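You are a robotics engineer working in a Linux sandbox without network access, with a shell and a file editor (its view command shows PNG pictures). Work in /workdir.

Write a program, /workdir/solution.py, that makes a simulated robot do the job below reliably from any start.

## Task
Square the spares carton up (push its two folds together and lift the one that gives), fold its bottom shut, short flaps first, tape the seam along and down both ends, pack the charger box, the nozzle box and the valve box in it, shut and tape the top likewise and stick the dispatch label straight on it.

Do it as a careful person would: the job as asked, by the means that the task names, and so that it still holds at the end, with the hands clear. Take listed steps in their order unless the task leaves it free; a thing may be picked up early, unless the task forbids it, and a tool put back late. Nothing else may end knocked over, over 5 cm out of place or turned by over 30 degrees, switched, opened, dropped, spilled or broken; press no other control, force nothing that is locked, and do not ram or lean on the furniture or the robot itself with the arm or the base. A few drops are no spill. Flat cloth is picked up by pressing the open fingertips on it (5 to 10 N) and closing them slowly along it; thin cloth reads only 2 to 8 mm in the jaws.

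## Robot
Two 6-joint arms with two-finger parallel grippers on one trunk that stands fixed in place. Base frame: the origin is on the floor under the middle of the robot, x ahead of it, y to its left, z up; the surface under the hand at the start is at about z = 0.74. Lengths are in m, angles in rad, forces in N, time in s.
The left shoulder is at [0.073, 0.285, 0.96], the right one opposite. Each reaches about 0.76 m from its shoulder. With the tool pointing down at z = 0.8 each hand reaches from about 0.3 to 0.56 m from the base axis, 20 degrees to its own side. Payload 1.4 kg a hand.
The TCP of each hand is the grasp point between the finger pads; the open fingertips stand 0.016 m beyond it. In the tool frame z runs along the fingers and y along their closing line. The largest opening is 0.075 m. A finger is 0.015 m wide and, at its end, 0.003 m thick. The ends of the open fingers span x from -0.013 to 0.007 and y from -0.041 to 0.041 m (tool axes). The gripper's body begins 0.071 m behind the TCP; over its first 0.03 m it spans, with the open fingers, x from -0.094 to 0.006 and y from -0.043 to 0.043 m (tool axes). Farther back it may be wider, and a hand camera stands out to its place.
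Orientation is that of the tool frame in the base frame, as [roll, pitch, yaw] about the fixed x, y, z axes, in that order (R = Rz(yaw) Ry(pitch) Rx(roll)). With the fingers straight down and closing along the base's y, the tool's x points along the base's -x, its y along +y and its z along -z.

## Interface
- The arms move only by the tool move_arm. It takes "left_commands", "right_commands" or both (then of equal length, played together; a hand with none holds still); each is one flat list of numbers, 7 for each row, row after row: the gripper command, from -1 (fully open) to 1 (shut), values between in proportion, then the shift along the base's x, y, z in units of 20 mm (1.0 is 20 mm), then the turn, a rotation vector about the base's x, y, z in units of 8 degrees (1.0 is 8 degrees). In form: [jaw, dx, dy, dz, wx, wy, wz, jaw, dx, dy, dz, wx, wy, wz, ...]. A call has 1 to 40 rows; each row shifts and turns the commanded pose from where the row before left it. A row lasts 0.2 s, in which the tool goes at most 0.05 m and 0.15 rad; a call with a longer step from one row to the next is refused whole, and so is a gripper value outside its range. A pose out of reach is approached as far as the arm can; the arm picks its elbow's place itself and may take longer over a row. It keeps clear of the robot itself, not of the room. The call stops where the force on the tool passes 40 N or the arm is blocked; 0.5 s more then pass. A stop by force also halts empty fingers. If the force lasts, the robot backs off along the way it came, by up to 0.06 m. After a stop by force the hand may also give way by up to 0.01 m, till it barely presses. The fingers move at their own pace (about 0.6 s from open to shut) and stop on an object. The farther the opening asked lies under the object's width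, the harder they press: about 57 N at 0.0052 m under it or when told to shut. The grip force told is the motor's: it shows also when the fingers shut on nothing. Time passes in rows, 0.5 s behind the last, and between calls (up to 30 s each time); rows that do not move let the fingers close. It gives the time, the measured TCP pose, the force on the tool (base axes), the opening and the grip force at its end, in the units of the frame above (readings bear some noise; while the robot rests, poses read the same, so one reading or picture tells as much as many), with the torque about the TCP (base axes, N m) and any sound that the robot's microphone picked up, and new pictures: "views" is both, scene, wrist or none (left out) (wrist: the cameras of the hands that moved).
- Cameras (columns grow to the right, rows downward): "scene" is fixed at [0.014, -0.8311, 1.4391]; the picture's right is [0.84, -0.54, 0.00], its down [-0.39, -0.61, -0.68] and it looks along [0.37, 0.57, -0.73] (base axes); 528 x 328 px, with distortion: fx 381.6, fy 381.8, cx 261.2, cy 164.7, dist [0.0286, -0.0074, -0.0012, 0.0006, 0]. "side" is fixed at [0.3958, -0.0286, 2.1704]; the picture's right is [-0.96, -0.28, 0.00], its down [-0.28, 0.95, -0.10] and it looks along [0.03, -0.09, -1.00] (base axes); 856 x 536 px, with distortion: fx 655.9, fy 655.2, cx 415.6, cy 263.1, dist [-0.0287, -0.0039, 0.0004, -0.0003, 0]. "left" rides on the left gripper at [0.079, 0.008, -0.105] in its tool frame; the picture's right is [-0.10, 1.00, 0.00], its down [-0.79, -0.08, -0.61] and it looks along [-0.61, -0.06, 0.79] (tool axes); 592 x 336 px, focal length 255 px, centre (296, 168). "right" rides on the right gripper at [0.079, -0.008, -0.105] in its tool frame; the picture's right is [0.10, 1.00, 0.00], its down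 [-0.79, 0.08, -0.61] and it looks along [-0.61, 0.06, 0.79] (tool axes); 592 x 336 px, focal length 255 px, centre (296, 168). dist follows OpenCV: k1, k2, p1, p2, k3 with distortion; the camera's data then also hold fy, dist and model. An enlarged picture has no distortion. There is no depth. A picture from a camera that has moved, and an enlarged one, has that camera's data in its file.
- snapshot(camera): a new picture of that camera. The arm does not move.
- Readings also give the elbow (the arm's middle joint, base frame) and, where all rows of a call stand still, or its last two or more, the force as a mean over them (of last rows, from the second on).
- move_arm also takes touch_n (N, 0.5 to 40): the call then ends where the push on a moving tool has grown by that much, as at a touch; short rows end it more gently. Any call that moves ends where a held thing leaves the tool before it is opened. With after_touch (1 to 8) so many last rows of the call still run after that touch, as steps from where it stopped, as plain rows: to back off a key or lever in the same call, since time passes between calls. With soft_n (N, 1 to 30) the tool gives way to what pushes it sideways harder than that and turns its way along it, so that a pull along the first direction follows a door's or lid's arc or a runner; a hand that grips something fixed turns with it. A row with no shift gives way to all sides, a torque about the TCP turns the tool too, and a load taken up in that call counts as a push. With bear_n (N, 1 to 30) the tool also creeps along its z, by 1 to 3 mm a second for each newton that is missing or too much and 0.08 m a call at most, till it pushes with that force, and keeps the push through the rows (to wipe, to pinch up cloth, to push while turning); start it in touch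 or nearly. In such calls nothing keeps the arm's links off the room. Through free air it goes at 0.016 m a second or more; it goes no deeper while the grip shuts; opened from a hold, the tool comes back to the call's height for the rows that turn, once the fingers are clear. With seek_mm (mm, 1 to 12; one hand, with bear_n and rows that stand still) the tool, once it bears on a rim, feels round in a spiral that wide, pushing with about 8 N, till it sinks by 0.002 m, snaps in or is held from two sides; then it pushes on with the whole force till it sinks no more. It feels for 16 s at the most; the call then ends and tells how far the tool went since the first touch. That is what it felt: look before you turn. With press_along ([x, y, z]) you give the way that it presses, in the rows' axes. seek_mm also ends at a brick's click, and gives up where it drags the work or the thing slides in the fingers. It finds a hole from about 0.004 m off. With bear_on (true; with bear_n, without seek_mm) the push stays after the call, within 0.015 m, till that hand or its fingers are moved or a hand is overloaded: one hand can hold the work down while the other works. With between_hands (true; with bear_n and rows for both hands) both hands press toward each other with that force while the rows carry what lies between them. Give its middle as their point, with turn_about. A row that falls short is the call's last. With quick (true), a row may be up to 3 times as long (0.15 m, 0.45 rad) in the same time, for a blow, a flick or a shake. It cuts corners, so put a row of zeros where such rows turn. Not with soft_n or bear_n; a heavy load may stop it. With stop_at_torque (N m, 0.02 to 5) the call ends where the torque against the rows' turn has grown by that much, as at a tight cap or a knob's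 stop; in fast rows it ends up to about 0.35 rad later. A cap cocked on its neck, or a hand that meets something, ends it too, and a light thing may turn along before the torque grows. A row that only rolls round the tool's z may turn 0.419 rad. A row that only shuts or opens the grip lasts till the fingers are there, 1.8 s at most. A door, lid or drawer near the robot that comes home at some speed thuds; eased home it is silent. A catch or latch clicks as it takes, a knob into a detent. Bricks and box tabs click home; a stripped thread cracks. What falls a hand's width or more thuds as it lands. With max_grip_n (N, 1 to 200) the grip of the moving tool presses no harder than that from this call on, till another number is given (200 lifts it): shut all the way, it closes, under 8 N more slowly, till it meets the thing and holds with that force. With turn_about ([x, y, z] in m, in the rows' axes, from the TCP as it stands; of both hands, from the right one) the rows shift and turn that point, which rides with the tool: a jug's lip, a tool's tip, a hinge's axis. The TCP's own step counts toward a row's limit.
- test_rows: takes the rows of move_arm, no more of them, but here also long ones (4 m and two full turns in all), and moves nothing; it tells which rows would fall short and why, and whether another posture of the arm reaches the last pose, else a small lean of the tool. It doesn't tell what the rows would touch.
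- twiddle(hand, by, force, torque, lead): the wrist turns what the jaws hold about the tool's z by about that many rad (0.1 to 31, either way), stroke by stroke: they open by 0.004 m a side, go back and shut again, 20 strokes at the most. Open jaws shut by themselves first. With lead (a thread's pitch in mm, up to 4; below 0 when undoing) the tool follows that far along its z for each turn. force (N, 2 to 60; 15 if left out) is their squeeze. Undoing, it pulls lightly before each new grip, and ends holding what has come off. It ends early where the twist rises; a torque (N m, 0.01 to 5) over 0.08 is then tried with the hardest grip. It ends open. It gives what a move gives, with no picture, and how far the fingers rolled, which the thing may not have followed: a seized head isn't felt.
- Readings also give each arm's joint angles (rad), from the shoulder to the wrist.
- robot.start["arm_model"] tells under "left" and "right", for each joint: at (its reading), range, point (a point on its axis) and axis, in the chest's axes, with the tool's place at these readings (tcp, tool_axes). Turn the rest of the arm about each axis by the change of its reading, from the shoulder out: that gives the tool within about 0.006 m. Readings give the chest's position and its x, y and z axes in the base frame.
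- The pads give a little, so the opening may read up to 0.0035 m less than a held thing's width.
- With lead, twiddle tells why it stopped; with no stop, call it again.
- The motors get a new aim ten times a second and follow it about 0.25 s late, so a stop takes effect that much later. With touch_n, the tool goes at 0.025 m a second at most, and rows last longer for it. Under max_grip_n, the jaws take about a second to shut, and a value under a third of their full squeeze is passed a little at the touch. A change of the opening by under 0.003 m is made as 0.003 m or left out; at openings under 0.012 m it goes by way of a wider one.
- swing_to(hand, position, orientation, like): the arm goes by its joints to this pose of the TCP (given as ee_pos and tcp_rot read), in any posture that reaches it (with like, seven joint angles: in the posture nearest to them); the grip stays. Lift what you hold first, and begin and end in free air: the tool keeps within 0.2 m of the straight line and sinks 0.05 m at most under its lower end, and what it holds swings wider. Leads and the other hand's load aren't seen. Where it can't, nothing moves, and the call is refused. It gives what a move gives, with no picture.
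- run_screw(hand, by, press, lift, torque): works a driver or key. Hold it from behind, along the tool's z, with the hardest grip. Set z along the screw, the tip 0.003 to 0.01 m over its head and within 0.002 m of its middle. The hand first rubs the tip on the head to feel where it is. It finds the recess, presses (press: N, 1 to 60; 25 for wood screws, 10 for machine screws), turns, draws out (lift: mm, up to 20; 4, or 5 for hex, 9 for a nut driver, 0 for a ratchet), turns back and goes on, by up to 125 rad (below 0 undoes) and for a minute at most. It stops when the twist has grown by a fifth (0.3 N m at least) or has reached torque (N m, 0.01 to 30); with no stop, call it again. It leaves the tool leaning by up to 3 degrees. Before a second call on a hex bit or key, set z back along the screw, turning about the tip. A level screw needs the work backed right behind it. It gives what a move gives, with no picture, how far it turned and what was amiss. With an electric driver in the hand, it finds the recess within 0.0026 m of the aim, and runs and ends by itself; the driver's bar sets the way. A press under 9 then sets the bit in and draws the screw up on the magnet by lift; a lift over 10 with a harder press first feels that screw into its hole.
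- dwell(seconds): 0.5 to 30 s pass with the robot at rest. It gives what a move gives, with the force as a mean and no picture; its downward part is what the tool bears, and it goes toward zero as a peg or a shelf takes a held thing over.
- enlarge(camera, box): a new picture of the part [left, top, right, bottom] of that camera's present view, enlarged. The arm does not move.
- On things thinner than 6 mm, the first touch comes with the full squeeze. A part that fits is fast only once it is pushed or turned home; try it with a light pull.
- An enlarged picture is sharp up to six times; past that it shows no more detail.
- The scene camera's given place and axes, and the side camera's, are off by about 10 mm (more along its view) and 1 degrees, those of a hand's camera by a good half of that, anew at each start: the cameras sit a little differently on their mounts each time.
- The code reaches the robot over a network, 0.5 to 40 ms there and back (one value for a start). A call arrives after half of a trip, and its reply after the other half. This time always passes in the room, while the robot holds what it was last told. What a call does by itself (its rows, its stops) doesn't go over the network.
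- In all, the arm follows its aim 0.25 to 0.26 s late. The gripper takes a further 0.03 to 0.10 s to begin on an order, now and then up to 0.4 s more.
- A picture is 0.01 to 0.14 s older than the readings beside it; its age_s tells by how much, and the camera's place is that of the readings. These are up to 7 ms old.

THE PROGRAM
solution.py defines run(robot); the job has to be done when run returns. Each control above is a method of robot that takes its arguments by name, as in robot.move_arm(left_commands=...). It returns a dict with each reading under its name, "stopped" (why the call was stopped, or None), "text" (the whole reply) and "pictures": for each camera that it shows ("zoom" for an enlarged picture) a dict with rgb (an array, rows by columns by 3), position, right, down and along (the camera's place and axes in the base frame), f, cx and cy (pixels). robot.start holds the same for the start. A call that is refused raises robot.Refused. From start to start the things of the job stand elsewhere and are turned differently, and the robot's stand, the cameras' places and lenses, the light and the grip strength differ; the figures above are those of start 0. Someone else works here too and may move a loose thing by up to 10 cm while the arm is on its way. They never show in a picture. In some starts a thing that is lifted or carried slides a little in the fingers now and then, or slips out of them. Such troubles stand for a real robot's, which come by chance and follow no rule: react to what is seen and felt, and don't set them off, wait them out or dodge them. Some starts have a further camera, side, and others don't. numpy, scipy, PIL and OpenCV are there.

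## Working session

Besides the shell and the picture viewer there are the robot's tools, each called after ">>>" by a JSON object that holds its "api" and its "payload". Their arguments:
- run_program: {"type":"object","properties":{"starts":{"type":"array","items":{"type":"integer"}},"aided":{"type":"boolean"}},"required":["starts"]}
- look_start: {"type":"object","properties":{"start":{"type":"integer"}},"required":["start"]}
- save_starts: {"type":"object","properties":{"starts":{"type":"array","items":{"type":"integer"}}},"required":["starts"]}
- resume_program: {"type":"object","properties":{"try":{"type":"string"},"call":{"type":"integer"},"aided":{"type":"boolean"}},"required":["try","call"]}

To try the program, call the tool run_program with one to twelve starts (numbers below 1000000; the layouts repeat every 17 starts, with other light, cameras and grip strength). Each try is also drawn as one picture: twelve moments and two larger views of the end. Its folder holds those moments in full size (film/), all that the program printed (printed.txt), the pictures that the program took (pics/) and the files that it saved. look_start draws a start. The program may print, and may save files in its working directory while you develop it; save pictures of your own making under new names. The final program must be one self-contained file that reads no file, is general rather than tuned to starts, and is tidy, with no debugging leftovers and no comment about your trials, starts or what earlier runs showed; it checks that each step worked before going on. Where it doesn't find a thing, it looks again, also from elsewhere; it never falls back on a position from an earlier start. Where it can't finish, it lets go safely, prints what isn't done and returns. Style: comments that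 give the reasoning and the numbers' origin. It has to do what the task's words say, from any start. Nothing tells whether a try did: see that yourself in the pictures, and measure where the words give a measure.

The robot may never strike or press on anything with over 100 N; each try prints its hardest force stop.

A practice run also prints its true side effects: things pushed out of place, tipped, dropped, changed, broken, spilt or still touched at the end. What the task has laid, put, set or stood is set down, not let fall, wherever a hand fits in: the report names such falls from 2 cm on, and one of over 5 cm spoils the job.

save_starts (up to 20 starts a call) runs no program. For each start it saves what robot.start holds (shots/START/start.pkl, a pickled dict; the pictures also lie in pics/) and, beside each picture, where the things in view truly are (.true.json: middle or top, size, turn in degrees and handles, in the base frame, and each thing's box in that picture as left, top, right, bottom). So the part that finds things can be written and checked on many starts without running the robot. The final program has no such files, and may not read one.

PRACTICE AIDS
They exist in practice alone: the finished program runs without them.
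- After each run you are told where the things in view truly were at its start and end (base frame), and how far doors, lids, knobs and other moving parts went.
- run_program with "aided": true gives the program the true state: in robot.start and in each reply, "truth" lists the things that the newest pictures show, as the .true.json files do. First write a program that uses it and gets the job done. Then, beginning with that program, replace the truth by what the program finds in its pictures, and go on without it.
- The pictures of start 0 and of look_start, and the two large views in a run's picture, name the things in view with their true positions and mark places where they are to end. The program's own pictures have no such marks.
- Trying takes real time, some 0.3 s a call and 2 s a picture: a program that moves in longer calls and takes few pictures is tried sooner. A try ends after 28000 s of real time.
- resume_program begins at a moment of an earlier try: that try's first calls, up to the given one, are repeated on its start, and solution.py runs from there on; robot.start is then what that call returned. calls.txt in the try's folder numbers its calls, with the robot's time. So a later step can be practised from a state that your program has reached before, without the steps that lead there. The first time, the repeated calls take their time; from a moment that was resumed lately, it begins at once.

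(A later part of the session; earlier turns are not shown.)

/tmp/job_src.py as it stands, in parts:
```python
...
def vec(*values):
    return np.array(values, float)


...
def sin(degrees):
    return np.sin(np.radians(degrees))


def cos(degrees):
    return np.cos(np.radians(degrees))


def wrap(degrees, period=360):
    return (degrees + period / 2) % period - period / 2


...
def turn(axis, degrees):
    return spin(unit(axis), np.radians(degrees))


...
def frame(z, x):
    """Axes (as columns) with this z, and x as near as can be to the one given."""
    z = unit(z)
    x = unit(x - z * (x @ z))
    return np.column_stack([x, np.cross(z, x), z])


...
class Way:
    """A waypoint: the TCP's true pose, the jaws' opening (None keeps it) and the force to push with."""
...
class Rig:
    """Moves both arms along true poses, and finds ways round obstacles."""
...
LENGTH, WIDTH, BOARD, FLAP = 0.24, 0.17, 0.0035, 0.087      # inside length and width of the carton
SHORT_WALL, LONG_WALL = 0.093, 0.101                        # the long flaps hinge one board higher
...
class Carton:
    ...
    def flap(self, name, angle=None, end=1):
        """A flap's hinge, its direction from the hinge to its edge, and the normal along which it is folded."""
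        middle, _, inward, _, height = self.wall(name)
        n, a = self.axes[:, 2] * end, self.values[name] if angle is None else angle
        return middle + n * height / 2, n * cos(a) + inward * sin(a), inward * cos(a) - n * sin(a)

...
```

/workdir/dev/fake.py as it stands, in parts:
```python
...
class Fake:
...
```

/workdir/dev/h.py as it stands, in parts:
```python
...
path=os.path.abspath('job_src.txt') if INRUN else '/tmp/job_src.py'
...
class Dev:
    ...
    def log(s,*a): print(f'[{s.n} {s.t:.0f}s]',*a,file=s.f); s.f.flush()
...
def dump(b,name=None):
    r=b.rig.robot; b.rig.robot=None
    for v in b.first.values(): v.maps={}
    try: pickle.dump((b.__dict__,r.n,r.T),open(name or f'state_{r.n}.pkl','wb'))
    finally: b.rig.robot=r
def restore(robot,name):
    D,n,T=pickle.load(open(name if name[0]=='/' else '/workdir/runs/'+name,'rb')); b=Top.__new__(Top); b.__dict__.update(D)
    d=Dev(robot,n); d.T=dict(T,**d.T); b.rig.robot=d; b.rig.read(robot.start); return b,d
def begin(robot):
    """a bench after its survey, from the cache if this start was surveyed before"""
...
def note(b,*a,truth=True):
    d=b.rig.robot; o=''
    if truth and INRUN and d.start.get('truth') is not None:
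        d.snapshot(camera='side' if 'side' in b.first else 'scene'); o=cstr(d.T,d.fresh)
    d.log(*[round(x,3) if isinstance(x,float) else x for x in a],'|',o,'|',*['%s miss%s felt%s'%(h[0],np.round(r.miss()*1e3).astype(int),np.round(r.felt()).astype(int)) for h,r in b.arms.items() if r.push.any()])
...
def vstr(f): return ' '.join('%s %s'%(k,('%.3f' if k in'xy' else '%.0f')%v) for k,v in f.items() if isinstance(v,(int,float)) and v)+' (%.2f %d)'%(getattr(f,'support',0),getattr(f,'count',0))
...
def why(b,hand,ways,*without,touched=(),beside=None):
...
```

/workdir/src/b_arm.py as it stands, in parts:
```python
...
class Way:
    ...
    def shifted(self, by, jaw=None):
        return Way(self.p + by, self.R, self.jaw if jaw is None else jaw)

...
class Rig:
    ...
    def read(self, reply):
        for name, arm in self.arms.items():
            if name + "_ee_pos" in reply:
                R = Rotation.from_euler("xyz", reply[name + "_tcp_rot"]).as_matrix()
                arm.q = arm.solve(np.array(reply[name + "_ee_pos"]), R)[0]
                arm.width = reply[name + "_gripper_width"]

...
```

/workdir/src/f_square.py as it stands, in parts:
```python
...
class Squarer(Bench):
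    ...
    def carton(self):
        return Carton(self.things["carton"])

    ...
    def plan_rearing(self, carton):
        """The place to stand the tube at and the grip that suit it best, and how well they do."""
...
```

```bash
cd /workdir; cat src/f_square.py src/g_flaps.py src/z_job.py
```

```text
# ---------------------------------------------------------------------------------------------
# Squaring the carton up
# ---------------------------------------------------------------------------------------------

WORK_YAW = -62          # with the seam at this bearing, the right arm can take the gun over both ends


class Squarer(Bench):
    """Pushes the carton about, opens it into a tube and stands that on end."""

    @property
    def carton(self):
        return Carton(self.things["carton"])

    def spot(self):
        """Where both arms work best: 0.4 m out and 0.2 m to the right, if the table's edge and the leaflet allow."""
        front = leaflet_front(self.things["leaflet"]).corners()[:, 0].min()
        return max(min(0.40, front - 0.17), self.table_edge + 0.12), -0.20

    def see_carton(self, *variants, hands=HANDS, **spread):
        """Fit the carton anew, from the fixed cameras and from these hands."""
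        middle = self.carton.centre
        views = [view for hand in hands for view in self.look(hand, middle, 0.36)] + self.zooms(middle, 0.3)
        return self.refit("carton", views, *variants, **spread)

    def pushes(self, goal):
        """Straight pushes on the carton's outline [(start, direction, length)], those first that bring it nearest to goal.

        It slides as a plate whose friction acts 0.14 m from its middle; the fingertip holds within 30 degrees of square."""
        carton, arm_of_friction = self.carton, 0.14
        flat = carton.shear < 10
        half = vec(LENGTH / 2 + WIDTH / 2 * flat + BOARD, LONG_WALL / 2 + FLAP if carton.rests == "lying" else WIDTH / 2 + BOARD, 0)
        sides = [(side, np.cross(Z, side)) for side in (X, Y, -X, -Y) if flat or carton.rests != "lying" or side[0]]
        # On a lying tube only the walls between the flaps are firm.
        reach = half * 0.8 if flat or carton.rests != "lying" else vec(0, LONG_WALL / 3, 0)
        starts, inward, ways = map(np.array, zip(*[(side * half + s * along * reach, -side, -turn(Z, carton.yaw + slant) @ side)
                                                   for side, along in sides for s in np.linspace(-1, 1, 7) for slant in (-25, 0, 25)]))
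        rim = np.vstack([side * half + np.linspace(-1, 1, 9)[:, None] * np.cross(Z, side) * half for side in (X, Y, -X, -Y)])
        place, yaw = np.tile(vec(*carton.centre[:2], TABLE + 0.02), (len(ways), 1)), np.full(len(ways), np.radians(carton.yaw))
        allowed = min(0.012, self.room(place[0] + rim @ turn(Z, carton.yaw).T, "carton") - 0.002)
        found, alive = [], np.ones(len(ways), bool)

        def off():
            return np.hypot(norm(place[:, :2] - vec(goal["x"], goal["y"])), 0.2 * np.radians(wrap(np.degrees(yaw) - goal["yaw"])))

        before = off()
        for step in range(1, 15):
            axes = spin(Z, yaw)
            lever = np.cross(Z, (axes @ starts[..., None])[..., 0])
            force = ways - lever * ((lever * ways).sum(1) / (arm_of_friction ** 2 + norm(lever) ** 2))[:, None]
            place, yaw = place + 0.01 * force, yaw + 0.01 * (lever * force).sum(1) / arm_of_friction ** 2
            alive &= (unit(force) * (axes @ inward[..., None])[..., 0]).sum(1) > cos(30)
            alive &= self.room(place[:, None] + rim @ np.swapaxes(axes, 1, 2), "carton") > allowed
            alive &= place[:, 0] > min(self.table_edge + 0.11, carton.centre[0])
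            after = off()
            found += [(after[i], i, 0.01 * step) for i in np.flatnonzero(alive & (after < before - 0.006))]
        height = TABLE if flat else carton.centre[2] - 0.03
        best = {i: length for _, i, length in sorted(found, reverse=True)}
        order = dict.fromkeys(i for _, i, _ in sorted(found))
        return [(vec(*carton.centre[:2], height) + turn(Z, carton.yaw) @ starts[i], ways[i], best[i]) for i in order]

    def shove(self, goal):
        """One push with a fingertip toward the goal; False if there is none that helps."""
        carton = self.carton

        def ways(R):
            before, end = tip_at(start - 0.022 * direction, R, 0), tip_at(start + (length - 0.004) * direction, R, 0, 1.5 * direction)
            return [before.back(0.05), before.shifted(Z * 0.006), before, end, end.shifted(-0.02 * direction).back(0.04)]

        def score(hand, R):
            # A finger that leans into its way digs into the table, as friction swings it down.
            arm = self.arms[hand]
            levers = arm.levers(arm.joints(ways(R)[2])[0], arm.point)
            give = levers.T @ (levers[:, 2] / STIFFNESS)
            return min(self.comfort(hand, ways(R)[:3], "carton", touched=carton.blocks()), self.comfort(hand, ways(R)[3:], "carton"),
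                       1 if start[2] > TABLE else 1.2 - give @ direction / give[2])

        for start, direction, length in self.pushes(goal)[:40]:
            options = [(tilt / 150 + abs(off) / 400 + abs(roll) / 400, hand, pointing(bearing(start - arm.mount) + off, tilt, roll))
                       for hand, arm in self.arms.items() for tilt in (0, 20, 45) for off in (-50, 0, 50) for roll in (-60, 0, 60)]
            (hand, R), ease = self.choose(score, options)
            if ease > 0.3 and (start - 0.022 * direction)[0] > self.table_edge + 0.01:
                break
        else:
            return False
        self.park(HANDS[hand == "left"])
        self.travel(hand, ways(R)[0])
        self.rig.move(speed=0.08, **{hand: ways(R)[1]})
        self.rig.trim(hand)
        self.rig.move(speed=0.05, **{hand: ways(R)[2:]})
        moved = carton.centre + direction * length * 0.7
        self.see_carton({}, dict(x=moved[0], y=moved[1]), hands=[hand])
        return True

    def bring(self, yaw, ease):
        """Push the carton to a place near the work spot, till ease(carton) says that the next step has room."""
        def score(goal):
            return min(ease(goal), self.room(goal.points(), "carton") / 0.02)

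        if ease(self.carton) < 0.4:
            x, y = self.spot()
            places = [((abs(dx - 0.04) + abs(dy + 0.04)) * 2 + abs(twist) / 100, self.carton.but(x=x + dx, y=y + dy, yaw=yaw + twist))
                      for dx in (0.02, 0.04, 0.06) for dy in (0.04, 0, -0.04, -0.08, -0.12, -0.16) for twist in (-12, 0, 12)]
            (goal,), _ = self.choose(score, places)
            for _ in range(12):
                if not self.shove(goal.values) or ease(self.carton) > 0.4:
                    break
        if ease(self.carton) < -0.2:
            raise Trouble("the carton could not be pushed to a place with room")

    @staticmethod
    def squeeze(carton, steps, slide, lean, left_ahead, right_ahead):
        """Waypoints of both hands' shut fingertips at the two folds, for steps of (shear, force, share of the slide).

        The left one leans toward its fold and is pressed on the table as a stop. The right one stands upright
        and takes its fold up along the arc. Once the tube is well open, both slide it to the right. Then the right
        finger leans over its fold and bears down on it, so that friction on the table can take the left one's place."""
        u, w = carton.u, carton.w
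        fold = vec(*carton.centre[:2], TABLE) - u * ((LENGTH + WIDTH * cos(carton.shear)) / 2 + 0.006)
        upright, left, right = frame(-Z, -w), [], []
        for shear, force, share in steps:
            shear = max(shear, carton.shear * (share == 0))
            at, wall, anchored, over = fold + u * slide * share, u * cos(shear) + Z * sin(shear), shear < 62, ramp(shear, 100, 30)
            R = turn(w, -lean - (45 - lean) * share) @ turn(u, left_ahead) @ upright
            left.append(tip_at(at - u * (0.005 + 0.008 * (force == 0)) + wall * 0.028 * (not anchored), R, 0, u * force - Z * (2 + 0.6 * force) * (anchored and force > 0)))
            # The fold rides 8 to 20 mm up the finger's outer face, which flares by 15 degrees.
            face = turn(w, -15 - 20 * over) @ np.column_stack([u, Z])
            tip = WIDTH * wall + face @ vec(0.004, -min(0.008 + 0.00012 * shear, 0.02, WIDTH * sin(shear) - 0.003))
            R = turn(w, -20 * over) @ turn(u, right_ahead + 0.2 * min(shear, 90)) @ upright
            right.append(tip_at(at + u * (LENGTH + 0.002 + 0.024 * (force == 0)) + tip, R, 0, -u * force - Z * 5 * over * (force > 0)))
        return left, right

    def plan_squeeze(self, carton):
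        """The slide and the hands' leans that suit this place best, and how well they do."""
        steps = [(0, 0, 0), (30, 1, 0), (65, 1, 0), (65, 1, 0.5), (65, 1, 1), (110, 1, 1)]

        def tube(slide, shear):
            x, y, _ = carton.centre + carton.u * (slide + WIDTH / 2 * (cos(shear) - cos(carton.shear)))
            return carton.but(x=x, y=y, shear=shear)

        def ways(*plan):
            return [[path[0].shifted(Z * 0.04)] + path for path in self.squeeze(carton, steps, *plan)]

        # The slide makes room for the tube to lean out over its left fold, and brings it to the work spot.
        room = {slide: self.room(tube(slide, 140).points(), "carton") / 0.02 for slide in np.arange(0, 0.15, 0.02)}
        options = [(abs(tube(slide, 85).centre[1] - self.spot()[1]) * 3 + (35 - lean) / 60 + abs(ahead - 10) / 200, slide, lean, ahead)
                   for slide in room for lean in (35, 25, 15) for ahead in (10, 25, 40)]
        left, left_ease = self.choose(lambda s, *o: min(room[s], self.comfort("left", ways(s, *o, 0)[0], "carton")), options)
        right, right_ease = self.choose(lambda a: min(self.comfort("right", ways(*left, a)[1], "carton", beside=ways(*left, a)[0]),
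                                                      self.comfort("right", self.squeeze(carton, [(142, 1, 1)], *left, a)[1], "carton")),
                                        [(abs(ahead - 10) / 200, ahead) for ahead in (-20, -5, 10, 25, 40)])
        return min(left_ease, right_ease), left + right, tube(left[0], 85)

    def square(self):
        """Push the folds together, lift the right one, and bend the tube past square so that it stays open."""
        def both(carton):
            ease, _, tube = self.plan_squeeze(carton)
            return min(ease, self.plan_rearing(tube)[0] - 0.2) if ease > 0 else ease

        self.bring(-85, both)
        carton, rig, left = self.carton, self.rig, self.arms["left"]
        ease, plan, tube = self.plan_squeeze(carton)
        self.note("plan", np.array(plan), ease)

        def go(*steps, share=0, hands=HANDS, **options):
            ways = self.squeeze(carton, [(*step, share) for step in steps], *plan)
            rig.move(**{hand: way for hand, way in zip(HANDS, ways) if hand in hands}, **options)
            self.note(steps[-1], span())

        def span():
            return norm(np.subtract(*[p + R[:, 2] * TIP for p, R, _ in (arm.true() for arm in self.arms.values())]))

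        def starts(height):
            return {hand: way.shifted(Z * height) for hand, (way,) in zip(HANDS, self.squeeze(carton, [(0, 0, 0)], *plan))}

        self.park(*HANDS)
        for hand, way in starts(0.04).items():
            self.travel(hand, way)
        self.glance("carton", *HANDS)
        carton = self.carton
        rig.move(speed=0.06, **starts(0.005))
        rig.trim(*HANDS)
        go((0, 2), (0, 5), speed=0.03)
        if left.miss()[2] > 0.006:
            raise Trouble("the left fingertip did not get down to the table")
        if carton.shear < 12:
            go((15, 12), speed=0.03, wait=0.4)
            flat = span()
            # The creases give at 15 to 20 N. The soft wrists bear that only briefly, so it comes as a short push.
            for force in (26, 29, 32):
                go((15, 15), (15, force), (15, force), (18, 15), (24, 14), (30, 12), rate=60, wait=0.4)
                if span() < flat - 0.006:
                    break
                go((15, 12), speed=0.04)
            # With the fold up by 30 degrees, the fingertips are about 12 mm nearer to each other.
            if not 0.006 < flat - span() < 0.03:
                raise Trouble("the fold did not give")
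        go((45, 8), (58, 5), (65, 4), speed=0.05)
        go((65, 4), (78, 3.5), (90, 3), (100, 2.5), (110, 2), share=1, speed=0.06)
        rig.move(left=[left.here().back(0.05), left.here().back(0.1).shifted(Z * 0.02 - carton.u * 0.03)])
        self.note("left off")
        self.park("left")
        # A crease keeps about 0.6 of the farthest bend.
        go((120, 1), (130, 0.7), (142, 0.5), share=1, hands=["right"], speed=0.05, wait=2)
        go((125, 0.1), (110, 0.1), (95, 0.1), (80, 0), share=1, hands=["right"], speed=0.07)
        rig.move(right=self.arms["right"].here().shifted(Z * 0.04 + carton.u * 0.03))
        self.things["carton"] = tube.values
        self.see_carton({}, dict(shear=60), dict(shear=30), shear=15)
        if self.carton.shear < 70:
            raise Trouble("the tube did not stay open")

    @staticmethod
    def rearing(carton, goal, along, slant, lead):
        """The left hand's waypoints for taking the tube by its upper flap and rolling it onto its far end at goal:
        two that bring the open fingers round the flap, and those from the grip to the set-down.

        The fingers lie slanted on the flap, so that the roll is mostly one of the wrist. To keep the hand above the
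        robot's plate, the flap is first bent up by lead degrees. Lifted by 15 mm, the far end only drags on the table."""
        tool = frame(vec(sin(slant), 0, -cos(slant)), -vec(cos(slant), 0, sin(slant)))

        def way(angle, lift, jaw, bent=1):
            share = angle / 90
            hinge, out, _ = carton.flap("far", -lead * (1 - share) * bent)
            grip = (hinge + out * (FLAP - 0.019) + carton.u * along - carton.centre) @ carton.axes
            level = turn(Z, carton.yaw + share * wrap(goal.yaw - carton.yaw))
            centre = carton.centre + share * (goal.centre - carton.centre)
            centre[2] = TABLE + lift + (goal.centre[2] - TABLE) * sin(angle) + (carton.centre[2] - TABLE) * cos(angle)
            return Way(centre + level @ turn(X, 90 - angle) @ grip, level @ turn(X, (90 - lead) * (1 - share)) @ tool, jaw)

        around = way(0, 0, 0.05, 0)
        return [around.shifted(0.04 * turn(carton.u, -lead / 2) @ -carton.w), around, way(0, 0, 0.03)] \
            + [way(angle, 0.015, 0) for angle in range(10, 91, 10)] + [way(90, 0, 0)]

    def plan_rearing(self, carton):
        """The place to stand the tube at and the grip that suit it best, and how well they do."""
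        x, y = self.spot()
        goals = [(abs(dx) * 4 + abs(dy) * 4 + abs(twist) / 50, carton.but(x=x + dx, y=y + dy, yaw=WORK_YAW + twist, rests="flaps"))
                 for dx in (-0.02, 0, 0.02, 0.04) for dy in (-0.06, -0.03, 0) for twist in (-10, 0)]
        (goal,), _ = self.choose(lambda goal: min(1, self.room(goal.points(), "carton") / 0.03), goals)

        grips = [(abs(along + 0.04) * 3 + abs(slant - 58) / 100 + lead / 100, along, slant, lead)
                 for along in (-0.04, -0.07) for slant in (45, 58, 70) for lead in (12, 25, 38)]
        grip, ease = self.choose(lambda *grip: self.comfort("left", self.rearing(carton, goal, *grip), "carton"), grips)
        return ease, goal, grip

    def stand_up(self):
        """Stand the open tube on its far end."""
        self.bring(-80, lambda carton: self.plan_rearing(carton)[0])
        rig, left = self.rig, self.arms["left"]
        ease, goal, grip = self.plan_rearing(self.carton)
        self.note("plan", np.array(grip), ease, goal.centre)
        self.park("right")
        self.travel("left", self.rearing(self.carton, goal, *grip)[0])
        self.glance("carton", "left")
        ways = self.rearing(self.carton, goal, *grip)
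        rig.move(speed=0.06, left=ways[:3])
        self.note("grip", rig.grip("left", 0))
        if not left.holds():
            raise Trouble("the flap was missed")
        rig.move(speed=0.08, swivel=23, left=ways[3:-1])
        self.note("up", left.width)
        rig.move(speed=0.04, left=ways[-1])
        self.things["carton"] = goal.values
        rig.grip("left", 0.045)
        rig.move(speed=0.08, left=left.here().back(0.06).shifted(Z * 0.02))
        self.see_carton(shear=10, **dict.fromkeys(FLAPS, 8))


# ---------------------------------------------------------------------------------------------
# Folding the flaps
# ---------------------------------------------------------------------------------------------

SHORTS, LONGS = FLAPS[:2], FLAPS[2:]
FLAP_SPREAD = dict.fromkeys(FLAPS, 10)


def on_flap(carton, name, R, reach, along=0.0, force=0.0):
    """Shut fingertips on a flap's outer face, reach from its hinge and along (u or w) from its middle, pushing it shut."""
    hinge, out, normal = carton.flap(name)
    return tip_at(hinge + out * reach + carton.wall(name)[1] * along - normal * 0.008, R, 0, normal * force)


def hand_options(toward, tilt, roll=0, span=(15, 8, 20)):
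    """Tool axes round a favourite bearing, tilt and roll, up to two spans from it, each with a cost for how far off it is."""
    steps = np.stack(np.meshgrid(*[np.arange(-2, 3)] * 3), -1).reshape(-1, 3)
    return [(0.03 * step @ step, pointing(*(step * span + (toward, tilt, roll)))) for step in steps]


class Folder(Squarer):
    """Folds the upper flaps."""

    def together(self, stages, paths, favourites):
        """Plan both hands' work on the carton, and bring them to its start. stages() gives the carton at each waypoint,
        paths[hand](stages, axes) a hand's waypoints, and favourites[hand] its options. Gives both hands' waypoints."""
        axes, beside, cartons = {}, None, stages()
        for hand, path in paths.items():
            axes[hand], ease = self.plan_turns(hand, lambda turns: path(cartons, turns), favourites[hand], cartons, beside)
            beside = path(cartons, axes[hand])
            self.note("plan", hand, *["%d/%d" % (wrap(bearing(R[:, 2]) - self.carton.yaw), np.degrees(np.arccos(-R[2, 2]))) for R in axes[hand]], ease, truth=False)
            if ease < -0.5:
                raise Trouble(f"the {hand} hand has no room at the carton")
        for hand, path in paths.items():
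            self.travel(hand, path(cartons, axes[hand])[0].back(0.02))
        self.glance("carton", *paths)
        ways = {hand: path(stages(), axes[hand]) for hand, path in paths.items()}
        self.rig.move(speed=0.08, **{hand: way[0] for hand, way in ways.items()})
        self.rig.trim(*paths)
        return ways

    def crease_shorts(self):
        """Press both short flaps far into the empty carton, so that they stay down. They square it up as they go in."""
        steps = [(-0.17, 0), (0, 0.5), (0.15, 1.5), (0.3, 2.5), (0.45, 3.5), (0.6, 4.5), (0.75, 5), (0.88, 6), (1, 9), (0.85, 0), (0.65, 0), (0.45, 0)]

        def stages():
            first = self.carton.values
            return [self.carton.but(shear=first["shear"] + (90 - first["shear"]) * ramp(i, 3.5, 3),
                                    **{name: 145 - (1 - share) * (145 - first[name] * (i < 8)) for name in SHORTS}) for i, (share, _) in enumerate(steps)]

        def path(name):
            return lambda cartons, turns: [on_flap(c, name, R, 0.06, force=force) for c, R, (_, force) in zip(cartons, turns, steps)]

        yaw = self.carton.yaw
        ways = self.together(stages, dict(zip(HANDS, map(path, SHORTS))), dict(left=hand_options(yaw + 7, 36), right=hand_options(yaw + 130, 28)))
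        self.rig.move(speed=0.06, wait=5, **{hand: way[:9] for hand, way in ways.items()})
        self.note("creased")
        self.rig.move(speed=0.06, **{hand: way[9:] + [way[-1].back(0.04)] for hand, way in ways.items()})
        self.things["carton"] = dict(self.carton.values, shear=90, **dict.fromkeys(SHORTS, 84))
        self.refit("carton", [self.snap(hand) for hand in HANDS] + self.zooms(self.carton.centre, 0.3), shear=4, **FLAP_SPREAD)

    def hold(self, R, force, along=-0.06, rise=0.0):
        """The left hand's open fingertips on both long flaps, astride the seam."""
        return tip_at(self.carton.top + self.carton.u * along + Z * (0.005 + rise), R, 0.04, -Z * force)

    def fold_longs(self):
        """Fold both long flaps at once; then the left hand keeps them shut."""
        steps = [(-20, 0, 0), (0, 0, 0), (10, 4, 0), (20, 6, 0), (35, 6, 0), (50, 6, 0), (62, 6, 0.015), (76, 7, 0.03), (90, 8, 0.04)]

        def stages():
            first = self.carton.values
            return [self.carton.but(**{name: angle + first[name] * np.interp(angle, (0, 90), (1, 0)) for name in LONGS}) for angle, _, _ in steps]

        def path(name, side):
            return lambda cartons, turns: [on_flap(c, name, R, 0.067 if along else 0.072, side * along, force)
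                                           for c, R, (_, force, along) in zip(cartons, turns, steps)]

        yaw = self.carton.yaw
        ways = self.together(stages, dict(left=path("far", -1), right=path("near", 1)),
                             dict(left=hand_options(yaw + 8, 58, 0, (8, 6, 10)), right=hand_options(yaw + 125, 42)))
        self.rig.move(speed=0.05, **{hand: way[:6] for hand, way in ways.items()})
        self.note("50")
        self.rig.move(speed=0.05, **{hand: way[6:] for hand, way in ways.items()})
        self.note("90")
        self.things["carton"] = dict(self.carton.values, **dict.fromkeys(FLAPS, 90))
        R = pointing(yaw + 8, 55)
        self.rig.move(speed=0.03, left=[on_flap(self.carton.but(far=84), "far", R, 0.067, -0.04, 5), self.hold(R, 5, -0.05, 0.006), self.hold(R, 10)])
        last = ways["right"][-1]
        self.rig.move(right=[last.shifted(Z * 0.005), last.shifted(Z * 0.06 - self.carton.w * 0.04)])
        self.note("held")


class Job(Folder):
    def attempt(self, step, tries=4):
        for _ in range(tries):
            try:
                return step()
            except Trouble as trouble:
                last = trouble
                self.back_off()
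                self.refresh(*LOOSE)
                self.see_carton({}, dict(shear=2.2), dict(shear=30), dict(shear=85), shear=10, **FLAP_SPREAD)
        raise last
```

```bash
cd /workdir; cat dev/h.py dev/L dev/fake.py dev/off.py dev/crop.py solution.py
```

```text
"""dev harness: builds src/*.py into the module job, logs, pickles"""
import os
os.environ.setdefault('OPENBLAS_NUM_THREADS','1'); os.environ.setdefault('OMP_NUM_THREADS','1')
import sys,glob,pickle,time,types,json,traceback,hashlib
SRC=''.join(open(f).read() for f in sorted(glob.glob('/workdir/src/*.py')))
INRUN='/runs/' in os.getcwd()
path=os.path.abspath('job_src.txt') if INRUN else '/tmp/job_src.py'
open(path,'w').write(SRC)
job=types.ModuleType('job'); sys.modules['job']=job; exec(compile(SRC,path,'exec'),job.__dict__)
from job import *
cv2.setNumThreads(1)
np.set_printoptions(precision=3,suppress=True,linewidth=220,legacy='1.25')
Top=[c for c in job.__dict__.values() if isinstance(c,type) and issubclass(c,Bench)][-1]
def things(r): return {t['name'].replace('spares carton','c'):t for t in r.get('truth') or []}
VERBOSE=[0]; DEV=[]
class Dev:
    """wraps the robot: counts calls, keeps the truth, logs"""
    def __init__(s,robot,n=0):
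        s.robot=robot; s.start=robot.start; s.Refused=robot.Refused; s.n=n; s.T=things(robot.start); s.fresh=set(s.T); s.t=robot.start.get('time_s',0); s.f=open('log.txt','w') if INRUN else sys.stdout; s.last=robot.start; DEV.append(s)
    def log(s,*a): print(f'[{s.n} {s.t:.0f}s]',*a,file=s.f); s.f.flush()
    def __getattr__(s,name):
        def call(**k):
            r=getattr(s.robot,name)(**k); s.n+=1; s.t=r.get('time_s',s.t); s.last=r
            if name in('snapshot','enlarge'): t=things(r); s.T.update(t); s.fresh=set(t)
            x=[l[:90] for l in r['text'].split('\n') if l.lower().startswith(('heard','sound'))]+[l[:5]+l[l.find('(row'):][:110] for l in r['text'].split('\n') if 'out of reach' in l]
            if VERBOSE[0] and name=='move_arm': s.log([l for l in r['text'].split('\n') if not l.startswith(('left_','right_','time_s','chest'))])
            if x: s.log('  ',x)
            return r
        return call
def dump(b,name=None):
    r=b.rig.robot; b.rig.robot=None
    for v in b.first.values(): v.maps={}
    try: pickle.dump((b.__dict__,r.n,r.T),open(name or f'state_{r.n}.pkl','wb'))
    finally: b.rig.robot=r
def restore(robot,name):
    D,n,T=pickle.load(open(name if name[0]=='/' else '/workdir/runs/'+name,'rb')); b=Top.__new__(Top); b.__dict__.update(D)
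    d=Dev(robot,n); d.T=dict(T,**d.T); b.rig.robot=d; b.rig.read(robot.start); return b,d
def begin(robot):
    """a bench after its survey, from the cache if this start was surveyed before"""
    d=Dev(robot); b=Top(d); f='/workdir/dev/cache/'+hashlib.md5(np.round(robot.start['pictures']['scene']['position'],4).tobytes()).hexdigest()[:8]+'.pkl'
    if os.path.exists(f):
        b.things,e,b.table_edge,T=pickle.load(open(f,'rb')); b.unseen=[]; d.T=dict(T,**d.T)
        for k in e: b.errors[k][:]=e[k]
    else:
        b.survey(); pickle.dump((b.things,b.errors,b.table_edge,d.T),open(f,'wb')); d.log(compare(b,d.T),'edge %.3f'%b.table_edge)
    return b,d
def cstr(T,fresh=None):
    g=lambda n:(T['c '+n]['now'] if 'c '+n in T and (fresh is None or 'c '+n in fresh) else None)
    f=lambda v:'-' if v is None else '%.0f'%v if abs(v)>9 or abs(v)<1 else '%.1f'%v
    t=T.get('c') if fresh is None or 'c' in fresh else None
    sh=[v for v in(g('left wall'),g('right wall')) if v is not None]
    o='sh '+f(sh[0] if sh else None)
    for e in('bottom','top'): o+=' %s '%e[0]+','.join(f(g(f'{k} {e} flap')) for k in('left','right','front','back'))
    if t: o+=' wall(%.3f,%.3f,%.3f) yaw %.0f tilt %.0f'%(*t['centre'],t['yaw'],t['tilt'])
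    return o
def note(b,*a,truth=True):
    d=b.rig.robot; o=''
    if truth and INRUN and d.start.get('truth') is not None:
        d.snapshot(camera='side' if 'side' in b.first else 'scene'); o=cstr(d.T,d.fresh)
    d.log(*[round(x,3) if isinstance(x,float) else x for x in a],'|',o,'|',*['%s miss%s felt%s'%(h[0],np.round(r.miss()*1e3).astype(int),np.round(r.felt()).astype(int)) for h,r in b.arms.items() if r.push.any()])
Bench.note=note
def vstr(f): return ' '.join('%s %s'%(k,('%.3f' if k in'xy' else '%.0f')%v) for k,v in f.items() if isinstance(v,(int,float)) and v)+' (%.2f %d)'%(getattr(f,'support',0),getattr(f,'count',0))
_refit=Bench.refit
def refit(b,name,views,*a,**k):
    old=b.things[name]; ok=_refit(b,name,views,*a,**k); f=b.things[name]; d=b.rig.robot; who=sys._getframe(1).f_code.co_name
    if who=='glance' and (name!=sys._getframe(1).f_locals['target']) and np.hypot(f['x']-old['x'],f['y']-old['y'])<.008: return ok
    d.log(who,name,vstr(f) if ok else 'NOT FOUND','|',cstr(d.T,d.fresh) if name=='carton' else compare(b,d.T,name))
    if INRUN:
        for v in views: v.maps={}
        pickle.dump((name,old,f,views,d.T),open(f'fit_{d.n}{name[0]}.pkl','wb'))
    return ok
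Bench.refit=refit
def compare(b,T,only=None):
    o=[]
    for n,tn,dy,per in(('gun','red tape gun',0,360),('feeder','dispatch label',90,360),('leaflet','carton leaflet',90,360),('charger box',0,0,180),('nozzle box',0,0,180),('valve box',0,90,180)):
        t=T.get(tn or n); v=b.things.get(n)
        if only and n!=only: continue
        if t and v: o.append('%s %d,%d,%.0f(%.2f %d)'%(n[:3],(v['x']-t['centre'][0])*1e3,(v['y']-t['centre'][1])*1e3,wrap(v['yaw']-t['yaw']-dy,per),getattr(v,'support',0),getattr(v,'count',0)))
        elif not v: o.append(n[:3]+' MISSING')
    return ' '.join(o)
def steps(b,d,*names):
    """run steps, saving the state after each"""
    try:
        for n in names:
            getattr(b,n)() if isinstance(n,str) else n(); dump(b); d.log('DONE',n if isinstance(n,str) else '')
    except Trouble as e: d.log('FAILED'); dump(b)
    except Exception: d.log(traceback.format_exc()[-900:])
    d.log('cpu %.0f'%time.process_time())
def why(b,hand,ways,*without,touched=(),beside=None):
    a=b.arms[hand]; o=[]
    for i,w in enumerate(ways):
        q,sp=a.joints(w); m=np.minimum(q-RANGE[:,0],RANGE[:,1]-q)-vec(0,0,0,0,.25,0); S=a.spheres(q,ways[0].jaw)
        body=np.delete(S,15+np.flatnonzero(hand_spheres(0)[:,2]>TIP-.04),axis=0)
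        g={n:min(k.gap(S).min() for k in obstacle(n,v)) for n,v in b.things.items() if n not in without}
        g.update(table=(body[:,2]-body[:,3]).min()-TABLE,self=sphere_gap(S[15:],S[:9]),body=min(k.gap(S[3:]).min() for k in BODY))
        if len(touched): g['touched']=min(k.gap(body).min() for k in touched)
        if beside: ot=b.arms[HANDS[hand=='left']]; bw=beside[min(i,len(beside)-1)]; g['arm']=sphere_gap(S,ot.spheres(ot.joints(bw)[0],beside[0].jaw))
        n=min(g,key=g.get); o.append('J%d %.2f%s %s %d'%(m.argmin()+1,m.min(),' reach %.3f'%sp if sp<.03 else '',n[:5],g[n]*1e3))
    return ' | '.join(o)

_init=Trouble.__init__
def tinit(s,*a):
    _init(s,*a)
    if DEV: DEV[-1].log('trouble:',str(a[0])[:110],[f'{f.name}:{f.lineno}' for f in traceback.extract_stack()[:-1] if 'job_src' in f.filename][-4:])
Trouble.__init__=tinit
#!/bin/bash
# logs of the last run (or run $1), filtered; $2 = tail count; $3 = sed expr
r=${1:-$(ls /workdir/runs | tail -1 | cut -c1-3)}; [ "$r" = . ] && r=$(ls /workdir/runs | tail -1 | cut -c1-3)
for d in /workdir/runs/${r}_*; do echo "== ${d##*/}"; tail -n ${2:-60} $d/log.txt | sed -E 's/ [bt] (-?0?,){3}-?0?( |$)/ /g; s/ [bt] (-?0?,){3}-?0?( |$)/ /g' | cut -c1-${3:-220}; done
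"""fake robot: follows commands exactly, for dry runs"""
from h import *
class Fake:
    class Refused(Exception): pass
    def __init__(s,n=10):
        s.start=pickle.load(open(f'/workdir/shots/{n}/start.pkl','rb')); s.r=dict(s.start); s.t=0
        tr={}
        for f in glob.glob(f'/workdir/shots/{n}/pics/*.true.json'):
            d=json.load(open(f)); d=d.get('things',d) if isinstance(d,dict) else d
            for t in d: tr[t['name']]=t
        s.start['truth']=list(tr.values())
    def move_arm(s,**k):
        for h in HANDS:
            if h+'_commands' in k:
                p=np.array(s.r[h+'_ee_pos']); R=Rotation.from_euler('xyz',s.r[h+'_tcp_rot']).as_matrix(); rows=np.reshape(k[h+'_commands'],(-1,7)); assert len(rows)<=40
                for r in rows: p=p+r[1:4]*.02; R=matrix(r[4:]*np.radians(8))@R
                s.r[h+'_ee_pos']=p; s.r[h+'_tcp_rot']=Rotation.from_matrix(R).as_euler('xyz'); s.r[h+'_gripper_width']=(1-r[0])/2*OPEN
        s.t+=len(rows)*.2+.5
        return dict(s.r,stopped=None,text='')
    def snapshot(s,camera): return dict(s.r,text='')
    def enlarge(s,camera,box): return dict(s.r,text='',pictures={'zoom':s.start['pictures'][camera]})
"""offline helpers on the saved views of run 039"""
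from h import *
STARTS=(0,1,3,5,7,8,9,10,12,13,14,16)
def load(s):
    T,d=pickle.load(open(f'/workdir/runs/039_start{s}/data.pkl','rb'))
    arms={n:Arm(n) for n in HANDS}; err={n:a.error for n,a in arms.items()}; err.update(scene=np.zeros(6),side=np.zeros(6)); V=[]
    for x in d:
        T.update(x['T'])
        if x['tag']=='plain': continue
        for n in HANDS: arms[n].q=x['q'][n]
        v=View(x['cam'],x['pic'],arms,err); v.tag=x['tag']; V.append(v)
    t=T['c left wall']; ax=-unit(vec(*t['axis'][:2],0)); u=np.cross(ax,Z); c=np.array(t['centre'])+u*.12
    return T,V,arms,err,(c[0],c[1],bearing(u))
def draw(v,parts,scale=1):
    im=cv2.resize(v.rgb[:,:,::-1],None,fx=scale,fy=scale,interpolation=cv2.INTER_CUBIC)
    if parts:
        w,o,p=v.outline(parts); uv=v.project(w@np.vstack([c for c,_ in parts])); o=unit((o@v.pose()[1])[:,:2]); off,f=v.edges(uv,o,p,np.full(len(uv),3.))
        for a,b,c in zip(uv,off,f): cv2.circle(im,tuple(np.round(((a+.5)*scale-.5)*4).astype(int)),4,(255,0,255) if not c else (0,255,255) if abs(b)<1.5 else (0,0,255),-1,cv2.LINE_AA,2)
    return im
def sheet(ims,cols=3,w=528,name='/workdir/pics/a.png'):
    ims=[cv2.resize(i,(w,int(w*.6)),interpolation=cv2.INTER_AREA) for i in ims]
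    while len(ims)%cols: ims.append(ims[0]*0)
    cv2.imwrite(name,np.vstack([np.hstack(ims[i:i+cols]) for i in range(0,len(ims),cols)]))
"""crop.py run_start cam x y z half n1 n2 ... : crops round a point from the program's pictures (indices among that camera's), into pics/a.png"""
import sys,glob,json,cv2,numpy as np
def crop(f,p,half,size=400):
    j=json.load(open(f[:-4]+'.json')); im=cv2.imread(f); A=np.array([j[k] for k in('right','down','along')]); l=A@(np.array(p)-j['position'])
    u,v=j['cx']+j['f']*l[0]/l[2],j['cy']+j['f']*l[1]/l[2]; h=j['f']*half/l[2]; s=size/2/h
    o=cv2.warpAffine(im,np.float32([[s,0,size/2-s*u],[0,s,size/2-s*v]]),(size,size),flags=cv2.INTER_CUBIC); cv2.putText(o,f.split('/')[-1][:-4],(4,14),0,.5,(0,255,255),1); return o
def show(ims,cols=4):
    cols=min(cols,len(ims))
    while len(ims)%cols: ims.append(ims[0]*0)
    cv2.imwrite('/workdir/pics/a.png',np.vstack([np.hstack(ims[i:i+cols]) for i in range(0,len(ims),cols)]))
if __name__=='__main__':
    a=sys.argv; show([crop(glob.glob(f'/workdir/runs/{a[1]}/pics/{int(n):03d}_*.png')[0],[float(x) for x in a[2:5]],float(a[5])) for n in a[6:]])
import sys; sys.path.insert(0,'/workdir/dev')
from h import *
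def run(robot):
    try: b,d=begin(robot)
    except Trouble as e: return
    steps(b,d,*[lambda s=s: b.attempt(s,2) for s in (b.square,b.stand_up,b.crease_shorts,b.fold_longs)])
```

```bash
cd /workdir; dev/L 049 100 200 | sed -n '/== 049_start13/,/== 049_start9/p' | tail -22; dev/L 049 14 230 | sed -n '/== 049_start9/,$p'; ls runs/049_start13/*.pkl runs/049_start12/state*.pkl runs/049_start9/state*.pkl | xargs -n1 basename | tr '\n' ' '; sed -n 30,36p runs/049_start13/calls.txt | cut -c1-100
```

```text
[35 52s] DONE 
[36 52s] plan [-0.04 58.   38.  ] 0.687 [ 0.4   -0.2    0.877] | sh 86 t 1.3,-0,-,0 wall(0.414,-0.177,0.742) yaw -76 tilt 0 |
[41 63s] glance carton x 0.410 y -0.183 yaw -76 shear 86 (0.79 238) | sh 86 t 1.3,-0,-,0 wall(0.414,-0.177,0.742) yaw -76 tilt 0
[44 68s] grip 0.003 | sh 83 b 0,-0,0,-29 t 1.4,0,-,0 wall(0.409,-0.176,0.748) yaw -77 tilt 6 |
[46 72s] up 0.003 | sh 72 b 0,-0,0,-12 t -1,0,-,0 wall(0.360,-0.189,0.871) yaw -61 tilt 74 |
[55 85s] see_carton carton left end 0 right end 0 near 0 far -10 x 0.500 y -0.130 yaw -64 shear 82 (0.67 290) | sh 82 b 0,-0,0,-9.0 t -1.3,0,1.0,- wall(0.423,-0.157,0.876) yaw -64 tilt 90
[55 85s] DONE 
[55 85s] plan left 7/36 7/36 7/36 7/36 7/36 7/36 7/36 7/36 7/27 7/36 7/36 7/36 0.67 |  |
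[55 85s] plan right 115/27 115/27 115/27 115/27 130/27 130/27 130/27 130/27 130/27 130/27 130/27 130/27 0.523 |  |
[61 97s] glance carton left end 0 right end 0 near 0 far -10 x 0.500 y -0.130 yaw -64 shear 82 (0.69 299) | sh 82 b 0,-0,0,-9.0 t -1.3,0,1.0,- wall(0.423,-0.157,0.876) yaw -64 tilt 90
[66 109s] creased | sh 24 b 8.0,12,-6.6,-39 t -1.2,-0,-,0 wall(0.410,-0.110,0.876) yaw -36 tilt 90 | l miss[-4 26 15] felt[  0   1 -12] r miss[ 12 -46 -12] felt[ 0  0 -2]
[71 112s] crease_shorts carton NOT FOUND | sh 41 b 1.6,9,-1.3,-20 t -1.2,-,1.5,-1.2 wall(0.425,-0.133,0.872) yaw -22 tilt 76
[71 112s] DONE 
[71 112s] plan left 16/58 16/58 16/58 8/58 8/58 8/58 8/58 8/58 8/58 0.461 |  |
[71 112s] plan right 125/42 125/42 125/42 125/42 125/42 125/42 125/42 125/42 125/42 0.895 |  |
[77 118s] glance carton NOT FOUND | sh 46 b 1.4,9,-1.2,-20 t -,-0,1.5,0 wall(0.439,-0.094,0.876) yaw -23 tilt 90
[81 124s] 50 | sh 38 b 1.4,9,0,-12 t -,-0,4.1,0 wall(0.430,-0.134,0.876) yaw -6 tilt 90 | l miss[-29  -1 -47] felt[-1 -1  0] r miss[10 -1 -9] felt[-1  0  0]
[83 127s] 90 | sh 44 b -5.2,9,0,-22 t -1.3,-,1.5,-1.4 wall(0.470,-0.147,0.881) yaw 13 tilt 92 | l miss[ -9   5 -14] felt[ 2 -2 -7] r miss[-18  -7 -33] felt[-2 -1  1]
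[86 131s] held | sh 41 b -7.7,9,0,-16 t -1.3,-,1.5,-0 wall(0.465,-0.127,0.890) yaw 20 tilt 98 | l miss[ -6  15 -22] felt[ 0 -2 -9]
[86 131s] DONE 
[86 131s] cpu 10
== 049_start9
== 049_start9
[108 168s] see_carton carton left end 81 right end 84 near 91 far 90 x 0.431 y -0.171 yaw -44 shear 91 (0.65 382) | sh 91 b 90,90,52,25 t 0,-,4.3,-1 wall(0.367,-0.238,0.876) yaw -45 tilt 90
[108 168s] plan left 8/52 8/52 8/52 8/52 8/52 8/52 8/58 8/58 8/58 1.0 |  |
[108 168s] plan right 125/58 125/58 125/58 125/58 125/58 125/58 125/49 125/49 125/49 0.84 |  |
[109 175s]    ['left (row 12: the arm would meet the other arm; short by 0.009 m and 0.122 rad)']
[109 175s] trouble: the left arm fell short ['together:1475', 'travel:902', 'travel:469', 'play:352']
[110 176s] trouble: the arms would meet ['attempt:1540', 'back_off:1135', 'move:376']
[112 179s]    ['right(row 5: the arm would meet the other arm; short by 0.013 m and 0.035 rad)']
[120 195s] refresh charger box x 0.420 y 0.127 yaw -38 (0.64 152) | cha -1,4,1(0.64 152)
[120 195s] refresh nozzle box x 0.488 y 0.011 yaw -64 (0.71 101) | noz 1,5,2(0.71 101)
[120 195s] refresh valve box x 0.583 y 0.156 yaw -176 (0.60 66) | val 1,7,-1(0.60 66)
[126 202s] refresh gun x 0.544 y -0.670 yaw 11 (0.51 139) | gun 15,6,1(0.51 139)
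[132 210s] see_carton carton left end 82 right end 82 near 90 far 92 x 0.454 y -0.212 yaw -46 shear 87 (0.61 340) | sh 88 b 90,90,52,23 t 0,-,4.7,0 wall(0.384,-0.274,0.876) yaw -47 tilt 90
[132 210s] FAILED
[132 210s] cpu 22
state_113.pkl state_181.pkl state_77.pkl state_97.pkl fit_35c.pkl fit_41c.pkl fit_55c.pkl fit_61c.pkl fit_71c.pkl fit_77c.pkl fit_9c.pkl state_35.pkl state_55.pkl state_71.pkl state_86.pkl state_132.pkl state_35.pkl state_55.pkl state_71.pkl 30 47.9 s move_arm
31 47.9 s snapshot
32 51.9 s move_arm
33 51.9 s snapshot
34 52.0 s enlarge
35 52.0 s enlarge
36 52.6 s snapshot
```

```bash
cd /workdir; python - <<'E'
import re
s=open('src/f_square.py').read()
a=s.index('    @staticmethod\n    def rearing'); b=s.index('    def plan_rearing')
s=s[:a]+'''    @staticmethod
    def rearing(carton, goal, along, slant, lead):
        """The left hand's waypoints for taking the tube by its upper flap and rolling it onto its far end at goal:
        two that bring the open fingers round the flap, and those from the grip to the set-down.

        The fingers lie slanted on the flap, so that the roll is mostly one of the wrist. To keep the hand above the
        robot's plate, the flap is first bent up by lead degrees. Past 45 degrees the tube's foot would dig into the table
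        if it were dragged, so the tube is carried clear, sagging on the crease, then set down and tipped upright."""
        tool = frame(vec(sin(slant), 0, -cos(slant)), -vec(cos(slant), 0, sin(slant)))
        foot = -vec(0, WIDTH / 2 + BOARD, LONG_WALL / 2 + FLAP)
        first, last = (c.centre + c.axes @ foot for c in (carton, goal))
        sag = 9 + lead / 4

        def way(angle, lift, bend, jaw=0):
            share = min(angle / 75, 1)
            hinge, out, _ = carton.flap("far", -bend)
            grip = (hinge + out * (FLAP - 0.019) + carton.u * along - first) @ carton.axes
            level = turn(Z, carton.yaw + share * wrap(goal.yaw - carton.yaw))
            return Way(first + share * (last - first) + Z * lift + level @ turn(X, 90 - angle) @ grip, level @ turn(X, 90 - angle - bend) @ tool, jaw)

        around = Way(way(0, 0, 0).p, way(0, 0, lead).R, 0.05)
        return [around.shifted(0.04 * turn(carton.u, -lead / 2) @ -carton.w), around, way(0, 0, lead, 0.03)] \\
            + [way(angle, 0.035 * min(angle / 45, 1), np.interp(angle, (0, 50), (lead, sag))) for angle in range(15, 76, 10)] \\
            + [way(75, 0, sag), way(83, 0, sag / 2), way(90, 0, 0)]

'''+s[b:]
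s=s.replace('''        rig.move(speed=0.08, swivel=23, left=ways[3:-1])
        self.note("up", left.width)
        rig.move(speed=0.04, left=ways[-1])
''','''        rig.move(speed=0.08, swivel=23, left=ways[3:-3])
        self.note("up", left.width)
        rig.move(speed=0.05, left=ways[-3:])
''')
open('src/f_square.py','w').write(s)
s=open('dev/h.py').read()
s+='''
SPLIT=[0]
_move=Rig.move
def move(r,speed=.1,swivel=35,rate=20,wait=0,**ways):
    n=max(len(w) if isinstance(w,list) else 1 for w in ways.values())
    if not SPLIT[0] or n==1: return _move(r,speed,swivel,rate,wait,**ways)
    ways={k:w if isinstance(w,list) else [w] for k,w in ways.items()}
    for i in range(n):
        _move(r,speed,swivel,rate,wait*(i==n-1),**{k:w[min(i,len(w)-1)] for k,w in ways.items()}); SPLIT[0].note('  .',i)
Rig.move=move
'''
open('dev/h.py','w').write(s)
E
cat > /tmp/t.py <<'E'
import sys; sys.path.insert(0,'/workdir/dev')
from fake import *
for s,n in((13,35),(9,35),(12,77)):
    f=Fake(s); b,d=restore(f,f'049_start{s}/state_{n}.pkl'); c=b.carton
    e,g,grip=b.plan_rearing(c); print(s,vstr(c.values),e,g.centre,grip); print(why(b,'left',b.rearing(c,g,*grip),'carton'))
E
python /tmp/t.py
```

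```text
13 x 0.410 y -0.183 yaw -76 shear 86 (0.71 297) 0.6867721206689488 [ 0.4   -0.2    0.877] [-0.04, 58, 38]
J5 0.78 body 10 | J5 0.87 body 19 | J5 0.91 body 37 | J5 0.96 body 44 | J5 1.01 body 53 | J5 1.08 body 64 | J4 1.11 body 72 | J3 1.01 body 84 | J3 0.98 body 96 | J4 1.04 self 102 | J5 1.05 self 107 | J5 1.01 self 109 | J5 1.00 self 110
9 x 0.490 y -0.319 yaw -87 shear 88 (0.92 389) 1.0 [ 0.434 -0.2    0.877] [-0.07, 58, 12]
J4 0.58 body 16 | J4 0.60 body 27 | J4 0.64 body 39 | J5 1.02 body 49 | J5 1.04 body 55 | J5 1.09 body 63 | J3 0.96 body 73 | J3 0.93 body 86 | J3 1.03 body 99 | J5 1.08 self 105 | J5 1.08 self 109 | J5 1.00 self 110 | J5 0.94 self 111
12 x 0.387 y -0.243 yaw -82 shear 85 (0.93 413) 0.3770695009812149 [ 0.4   -0.2    0.877] [-0.04, 70, 38]
J4 0.73 body 5 | J4 0.69 body 9 | J4 0.84 body 39 | J5 1.18 body 46 | J5 1.21 body 55 | J5 1.24 body 66 | J5 1.28 body 75 | J5 1.22 body 88 | J5 1.12 body 103 | J5 1.03 self 113 | J5 1.03 self 115 | J5 0.98 self 115 | J5 0.96 self 116
```

```bash
cd /workdir; cat > dev/R <<'E'
#!/bin/bash
# R STATE 'python body' : writes a dev solution.py that restores STATE (or begins, with -)
if [ "$1" = - ]; then init='b,d=begin(robot)'; else init="b,d=restore(robot,'$1.pkl')"; fi
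cat > /workdir/solution.py <<F
import sys; sys.path.insert(0,'/workdir/dev')
from h import *
def run(robot):
    try: $init
    except Trouble: return
    def body():
$(echo "$2" | sed 's/^/        /')
    try: body()
    except Trouble: d.log('FAILED'); dump(b)
    except Exception: d.log(traceback.format_exc()[-900:])
F
E
chmod +x dev/R; dev/R 049_start13/state_35 'steps(b,d,"stand_up"); SPLIT[0]=b; steps(b,d,"crease_shorts")'
```

```text
(no output)
```

>>> {"api": "resume_program", "payload": {"try": "049_start13", "call": 35, "aided": true}}

```text
start 13: the program ran to its end; ended at 119 s after 59 calls; force stops 0; side effects: spares carton left bottom is still touched; spares carton back bottom is still touched; spares carton right bottom is still touched; picture: runs/050_start13/film.png
truly, at the start (base frame, m): spares carton middle [0.416, -0.183, 0.742], turned -78.0 degrees; charger box middle [0.542, 0.272, 0.76], turned 33.0 degrees; spares carton inside top [0.373, -0.193, 0.828], turned -78.0 degrees; nozzle box middle [0.34, 0.076, 0.756], turned -5.0 degrees; valve box middle [0.349, 0.194, 0.758], turned 171.0 degrees; dispatch label middle [0.598, 0.122, 0.815], turned -84.0 degrees; spares carton left bottom flap middle [0.321, -0.168, 0.749], turned to 0.0 degrees (shut 90.0, open 0.0); spares carton front bottom flap middle [0.325, -0.203, 0.742], turned to 0.0 degrees (shut 90.0, open 0.0); spares carton left wall middle [0.409, -0.149, 0.749], turned to 2.0 degrees (shut 90.0, open 0.0); spares carton left top flap middle [0.497, -0.13, 0.749], turned to 0.0 degrees (shut 90.0, open 0.0); spares carton back bottom flap middle [0.36, -0.369, 0.752], turned to 0.0 degrees (shut 90.0, open 0.0); spares carton front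 top flap middle [0.508, -0.164, 0.742], turned to 0.0 degrees (shut 90.0, open 0.0); spares carton back wall middle [0.452, -0.349, 0.752], turned to 178.0 degrees (shut 90.0, open 0.0); spares carton right bottom flap middle [0.371, -0.403, 0.745], turned to -0.0 degrees (shut 90.0, open 0.0); spares carton right wall middle [0.459, -0.384, 0.745], turned to 2.0 degrees (shut 90.0, open 0.0); spares carton back top flap middle [0.543, -0.33, 0.752], turned to 0.0 degrees (shut 90.0, open 0.0)
truly, at the end (base frame, m): spares carton middle [0.268, -0.191, 0.895], turned -33.0 degrees; charger box middle [0.542, 0.272, 0.76], turned 33.0 degrees; spares carton inside top [0.314, -0.13, 0.956], turned -33.0 degrees; nozzle box middle [0.34, 0.076, 0.756], turned -5.0 degrees; valve box middle [0.349, 0.194, 0.758], turned 171.0 degrees; dispatch label middle [0.598, 0.122, 0.815], turned -84.0 degrees; spares carton right bottom flap middle [0.446, -0.248, 0.982], turned to 10.0 degrees (shut 90.0, open 0.0); spares carton left bottom flap middle [0.249, -0.125, 1.0], turned to 7.2 degrees (shut 90.0, open 0.0); spares carton back bottom flap middle [0.443, -0.147, 1.001], turned to -31.0 degrees (shut 90.0, open 0.0); spares carton left wall middle [0.251, -0.101, 0.914], turned to 48.3 degrees (shut 90.0, open 0.0); spares carton right wall middle [0.452, -0.236, 0.893], turned to 48.3 degrees (shut 90.0, open 0.0); spares carton back wall middle [0.434, -0.147, 0.911], turned to 131.7 degrees (shut 90.0, open 0.0); spares carton front bottom flap middle [0.263, -0.213, 0.986], turned to -3.1 degrees (shut 90.0, open 0.0); spares carton left top flap middle [0.255, -0.084, 0.826], turned to 1.1 degrees (shut 90.0, open 0.0); spares carton back top flap middle [0.438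, -0.127, 0.82], turned to 0.3 degrees (shut 90.0, open 0.0); spares carton front top flap middle [0.272, -0.172, 0.803], turned to -0.2 degrees (shut 90.0, open 0.0)
truly, parts that move: spares carton left bottom flap turns from 90 (shut) to 0 (open) degrees: 0 at the start, 0 to 13.3 on the way, 7.2 at the end; spares carton front bottom flap turns from 90 (shut) to 0 (open) degrees: 0 at the start, -11.6 to 0.2 on the way, -3.1 at the end; spares carton left wall turns from 90 (shut) to 0 (open) degrees: 2 at the start, 2 to 135 on the way, 48.3 at the end; spares carton left top flap turns from 90 (shut) to 0 (open) degrees: 0 at the start, 0 to 1.6 on the way, 1.1 at the end; spares carton back bottom flap turns from 90 (shut) to 0 (open) degrees: 0 at the start, -31.3 to 0 on the way, -31 at the end; spares carton front top flap turns from 90 (shut) to 0 (open) degrees: 0 at the start, -0.8 to 4.6 on the way, -0.2 at the end; spares carton back wall turns from 90 (shut) to 0 (open) degrees: 178 at the start, 45 to 178 on the way, 131.7 at the end; spares carton right bottom flap turns from 90 (shut) to 0 (open) degrees: -0 at the start, -0 to 25.8 on the way, 10 at the end
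```

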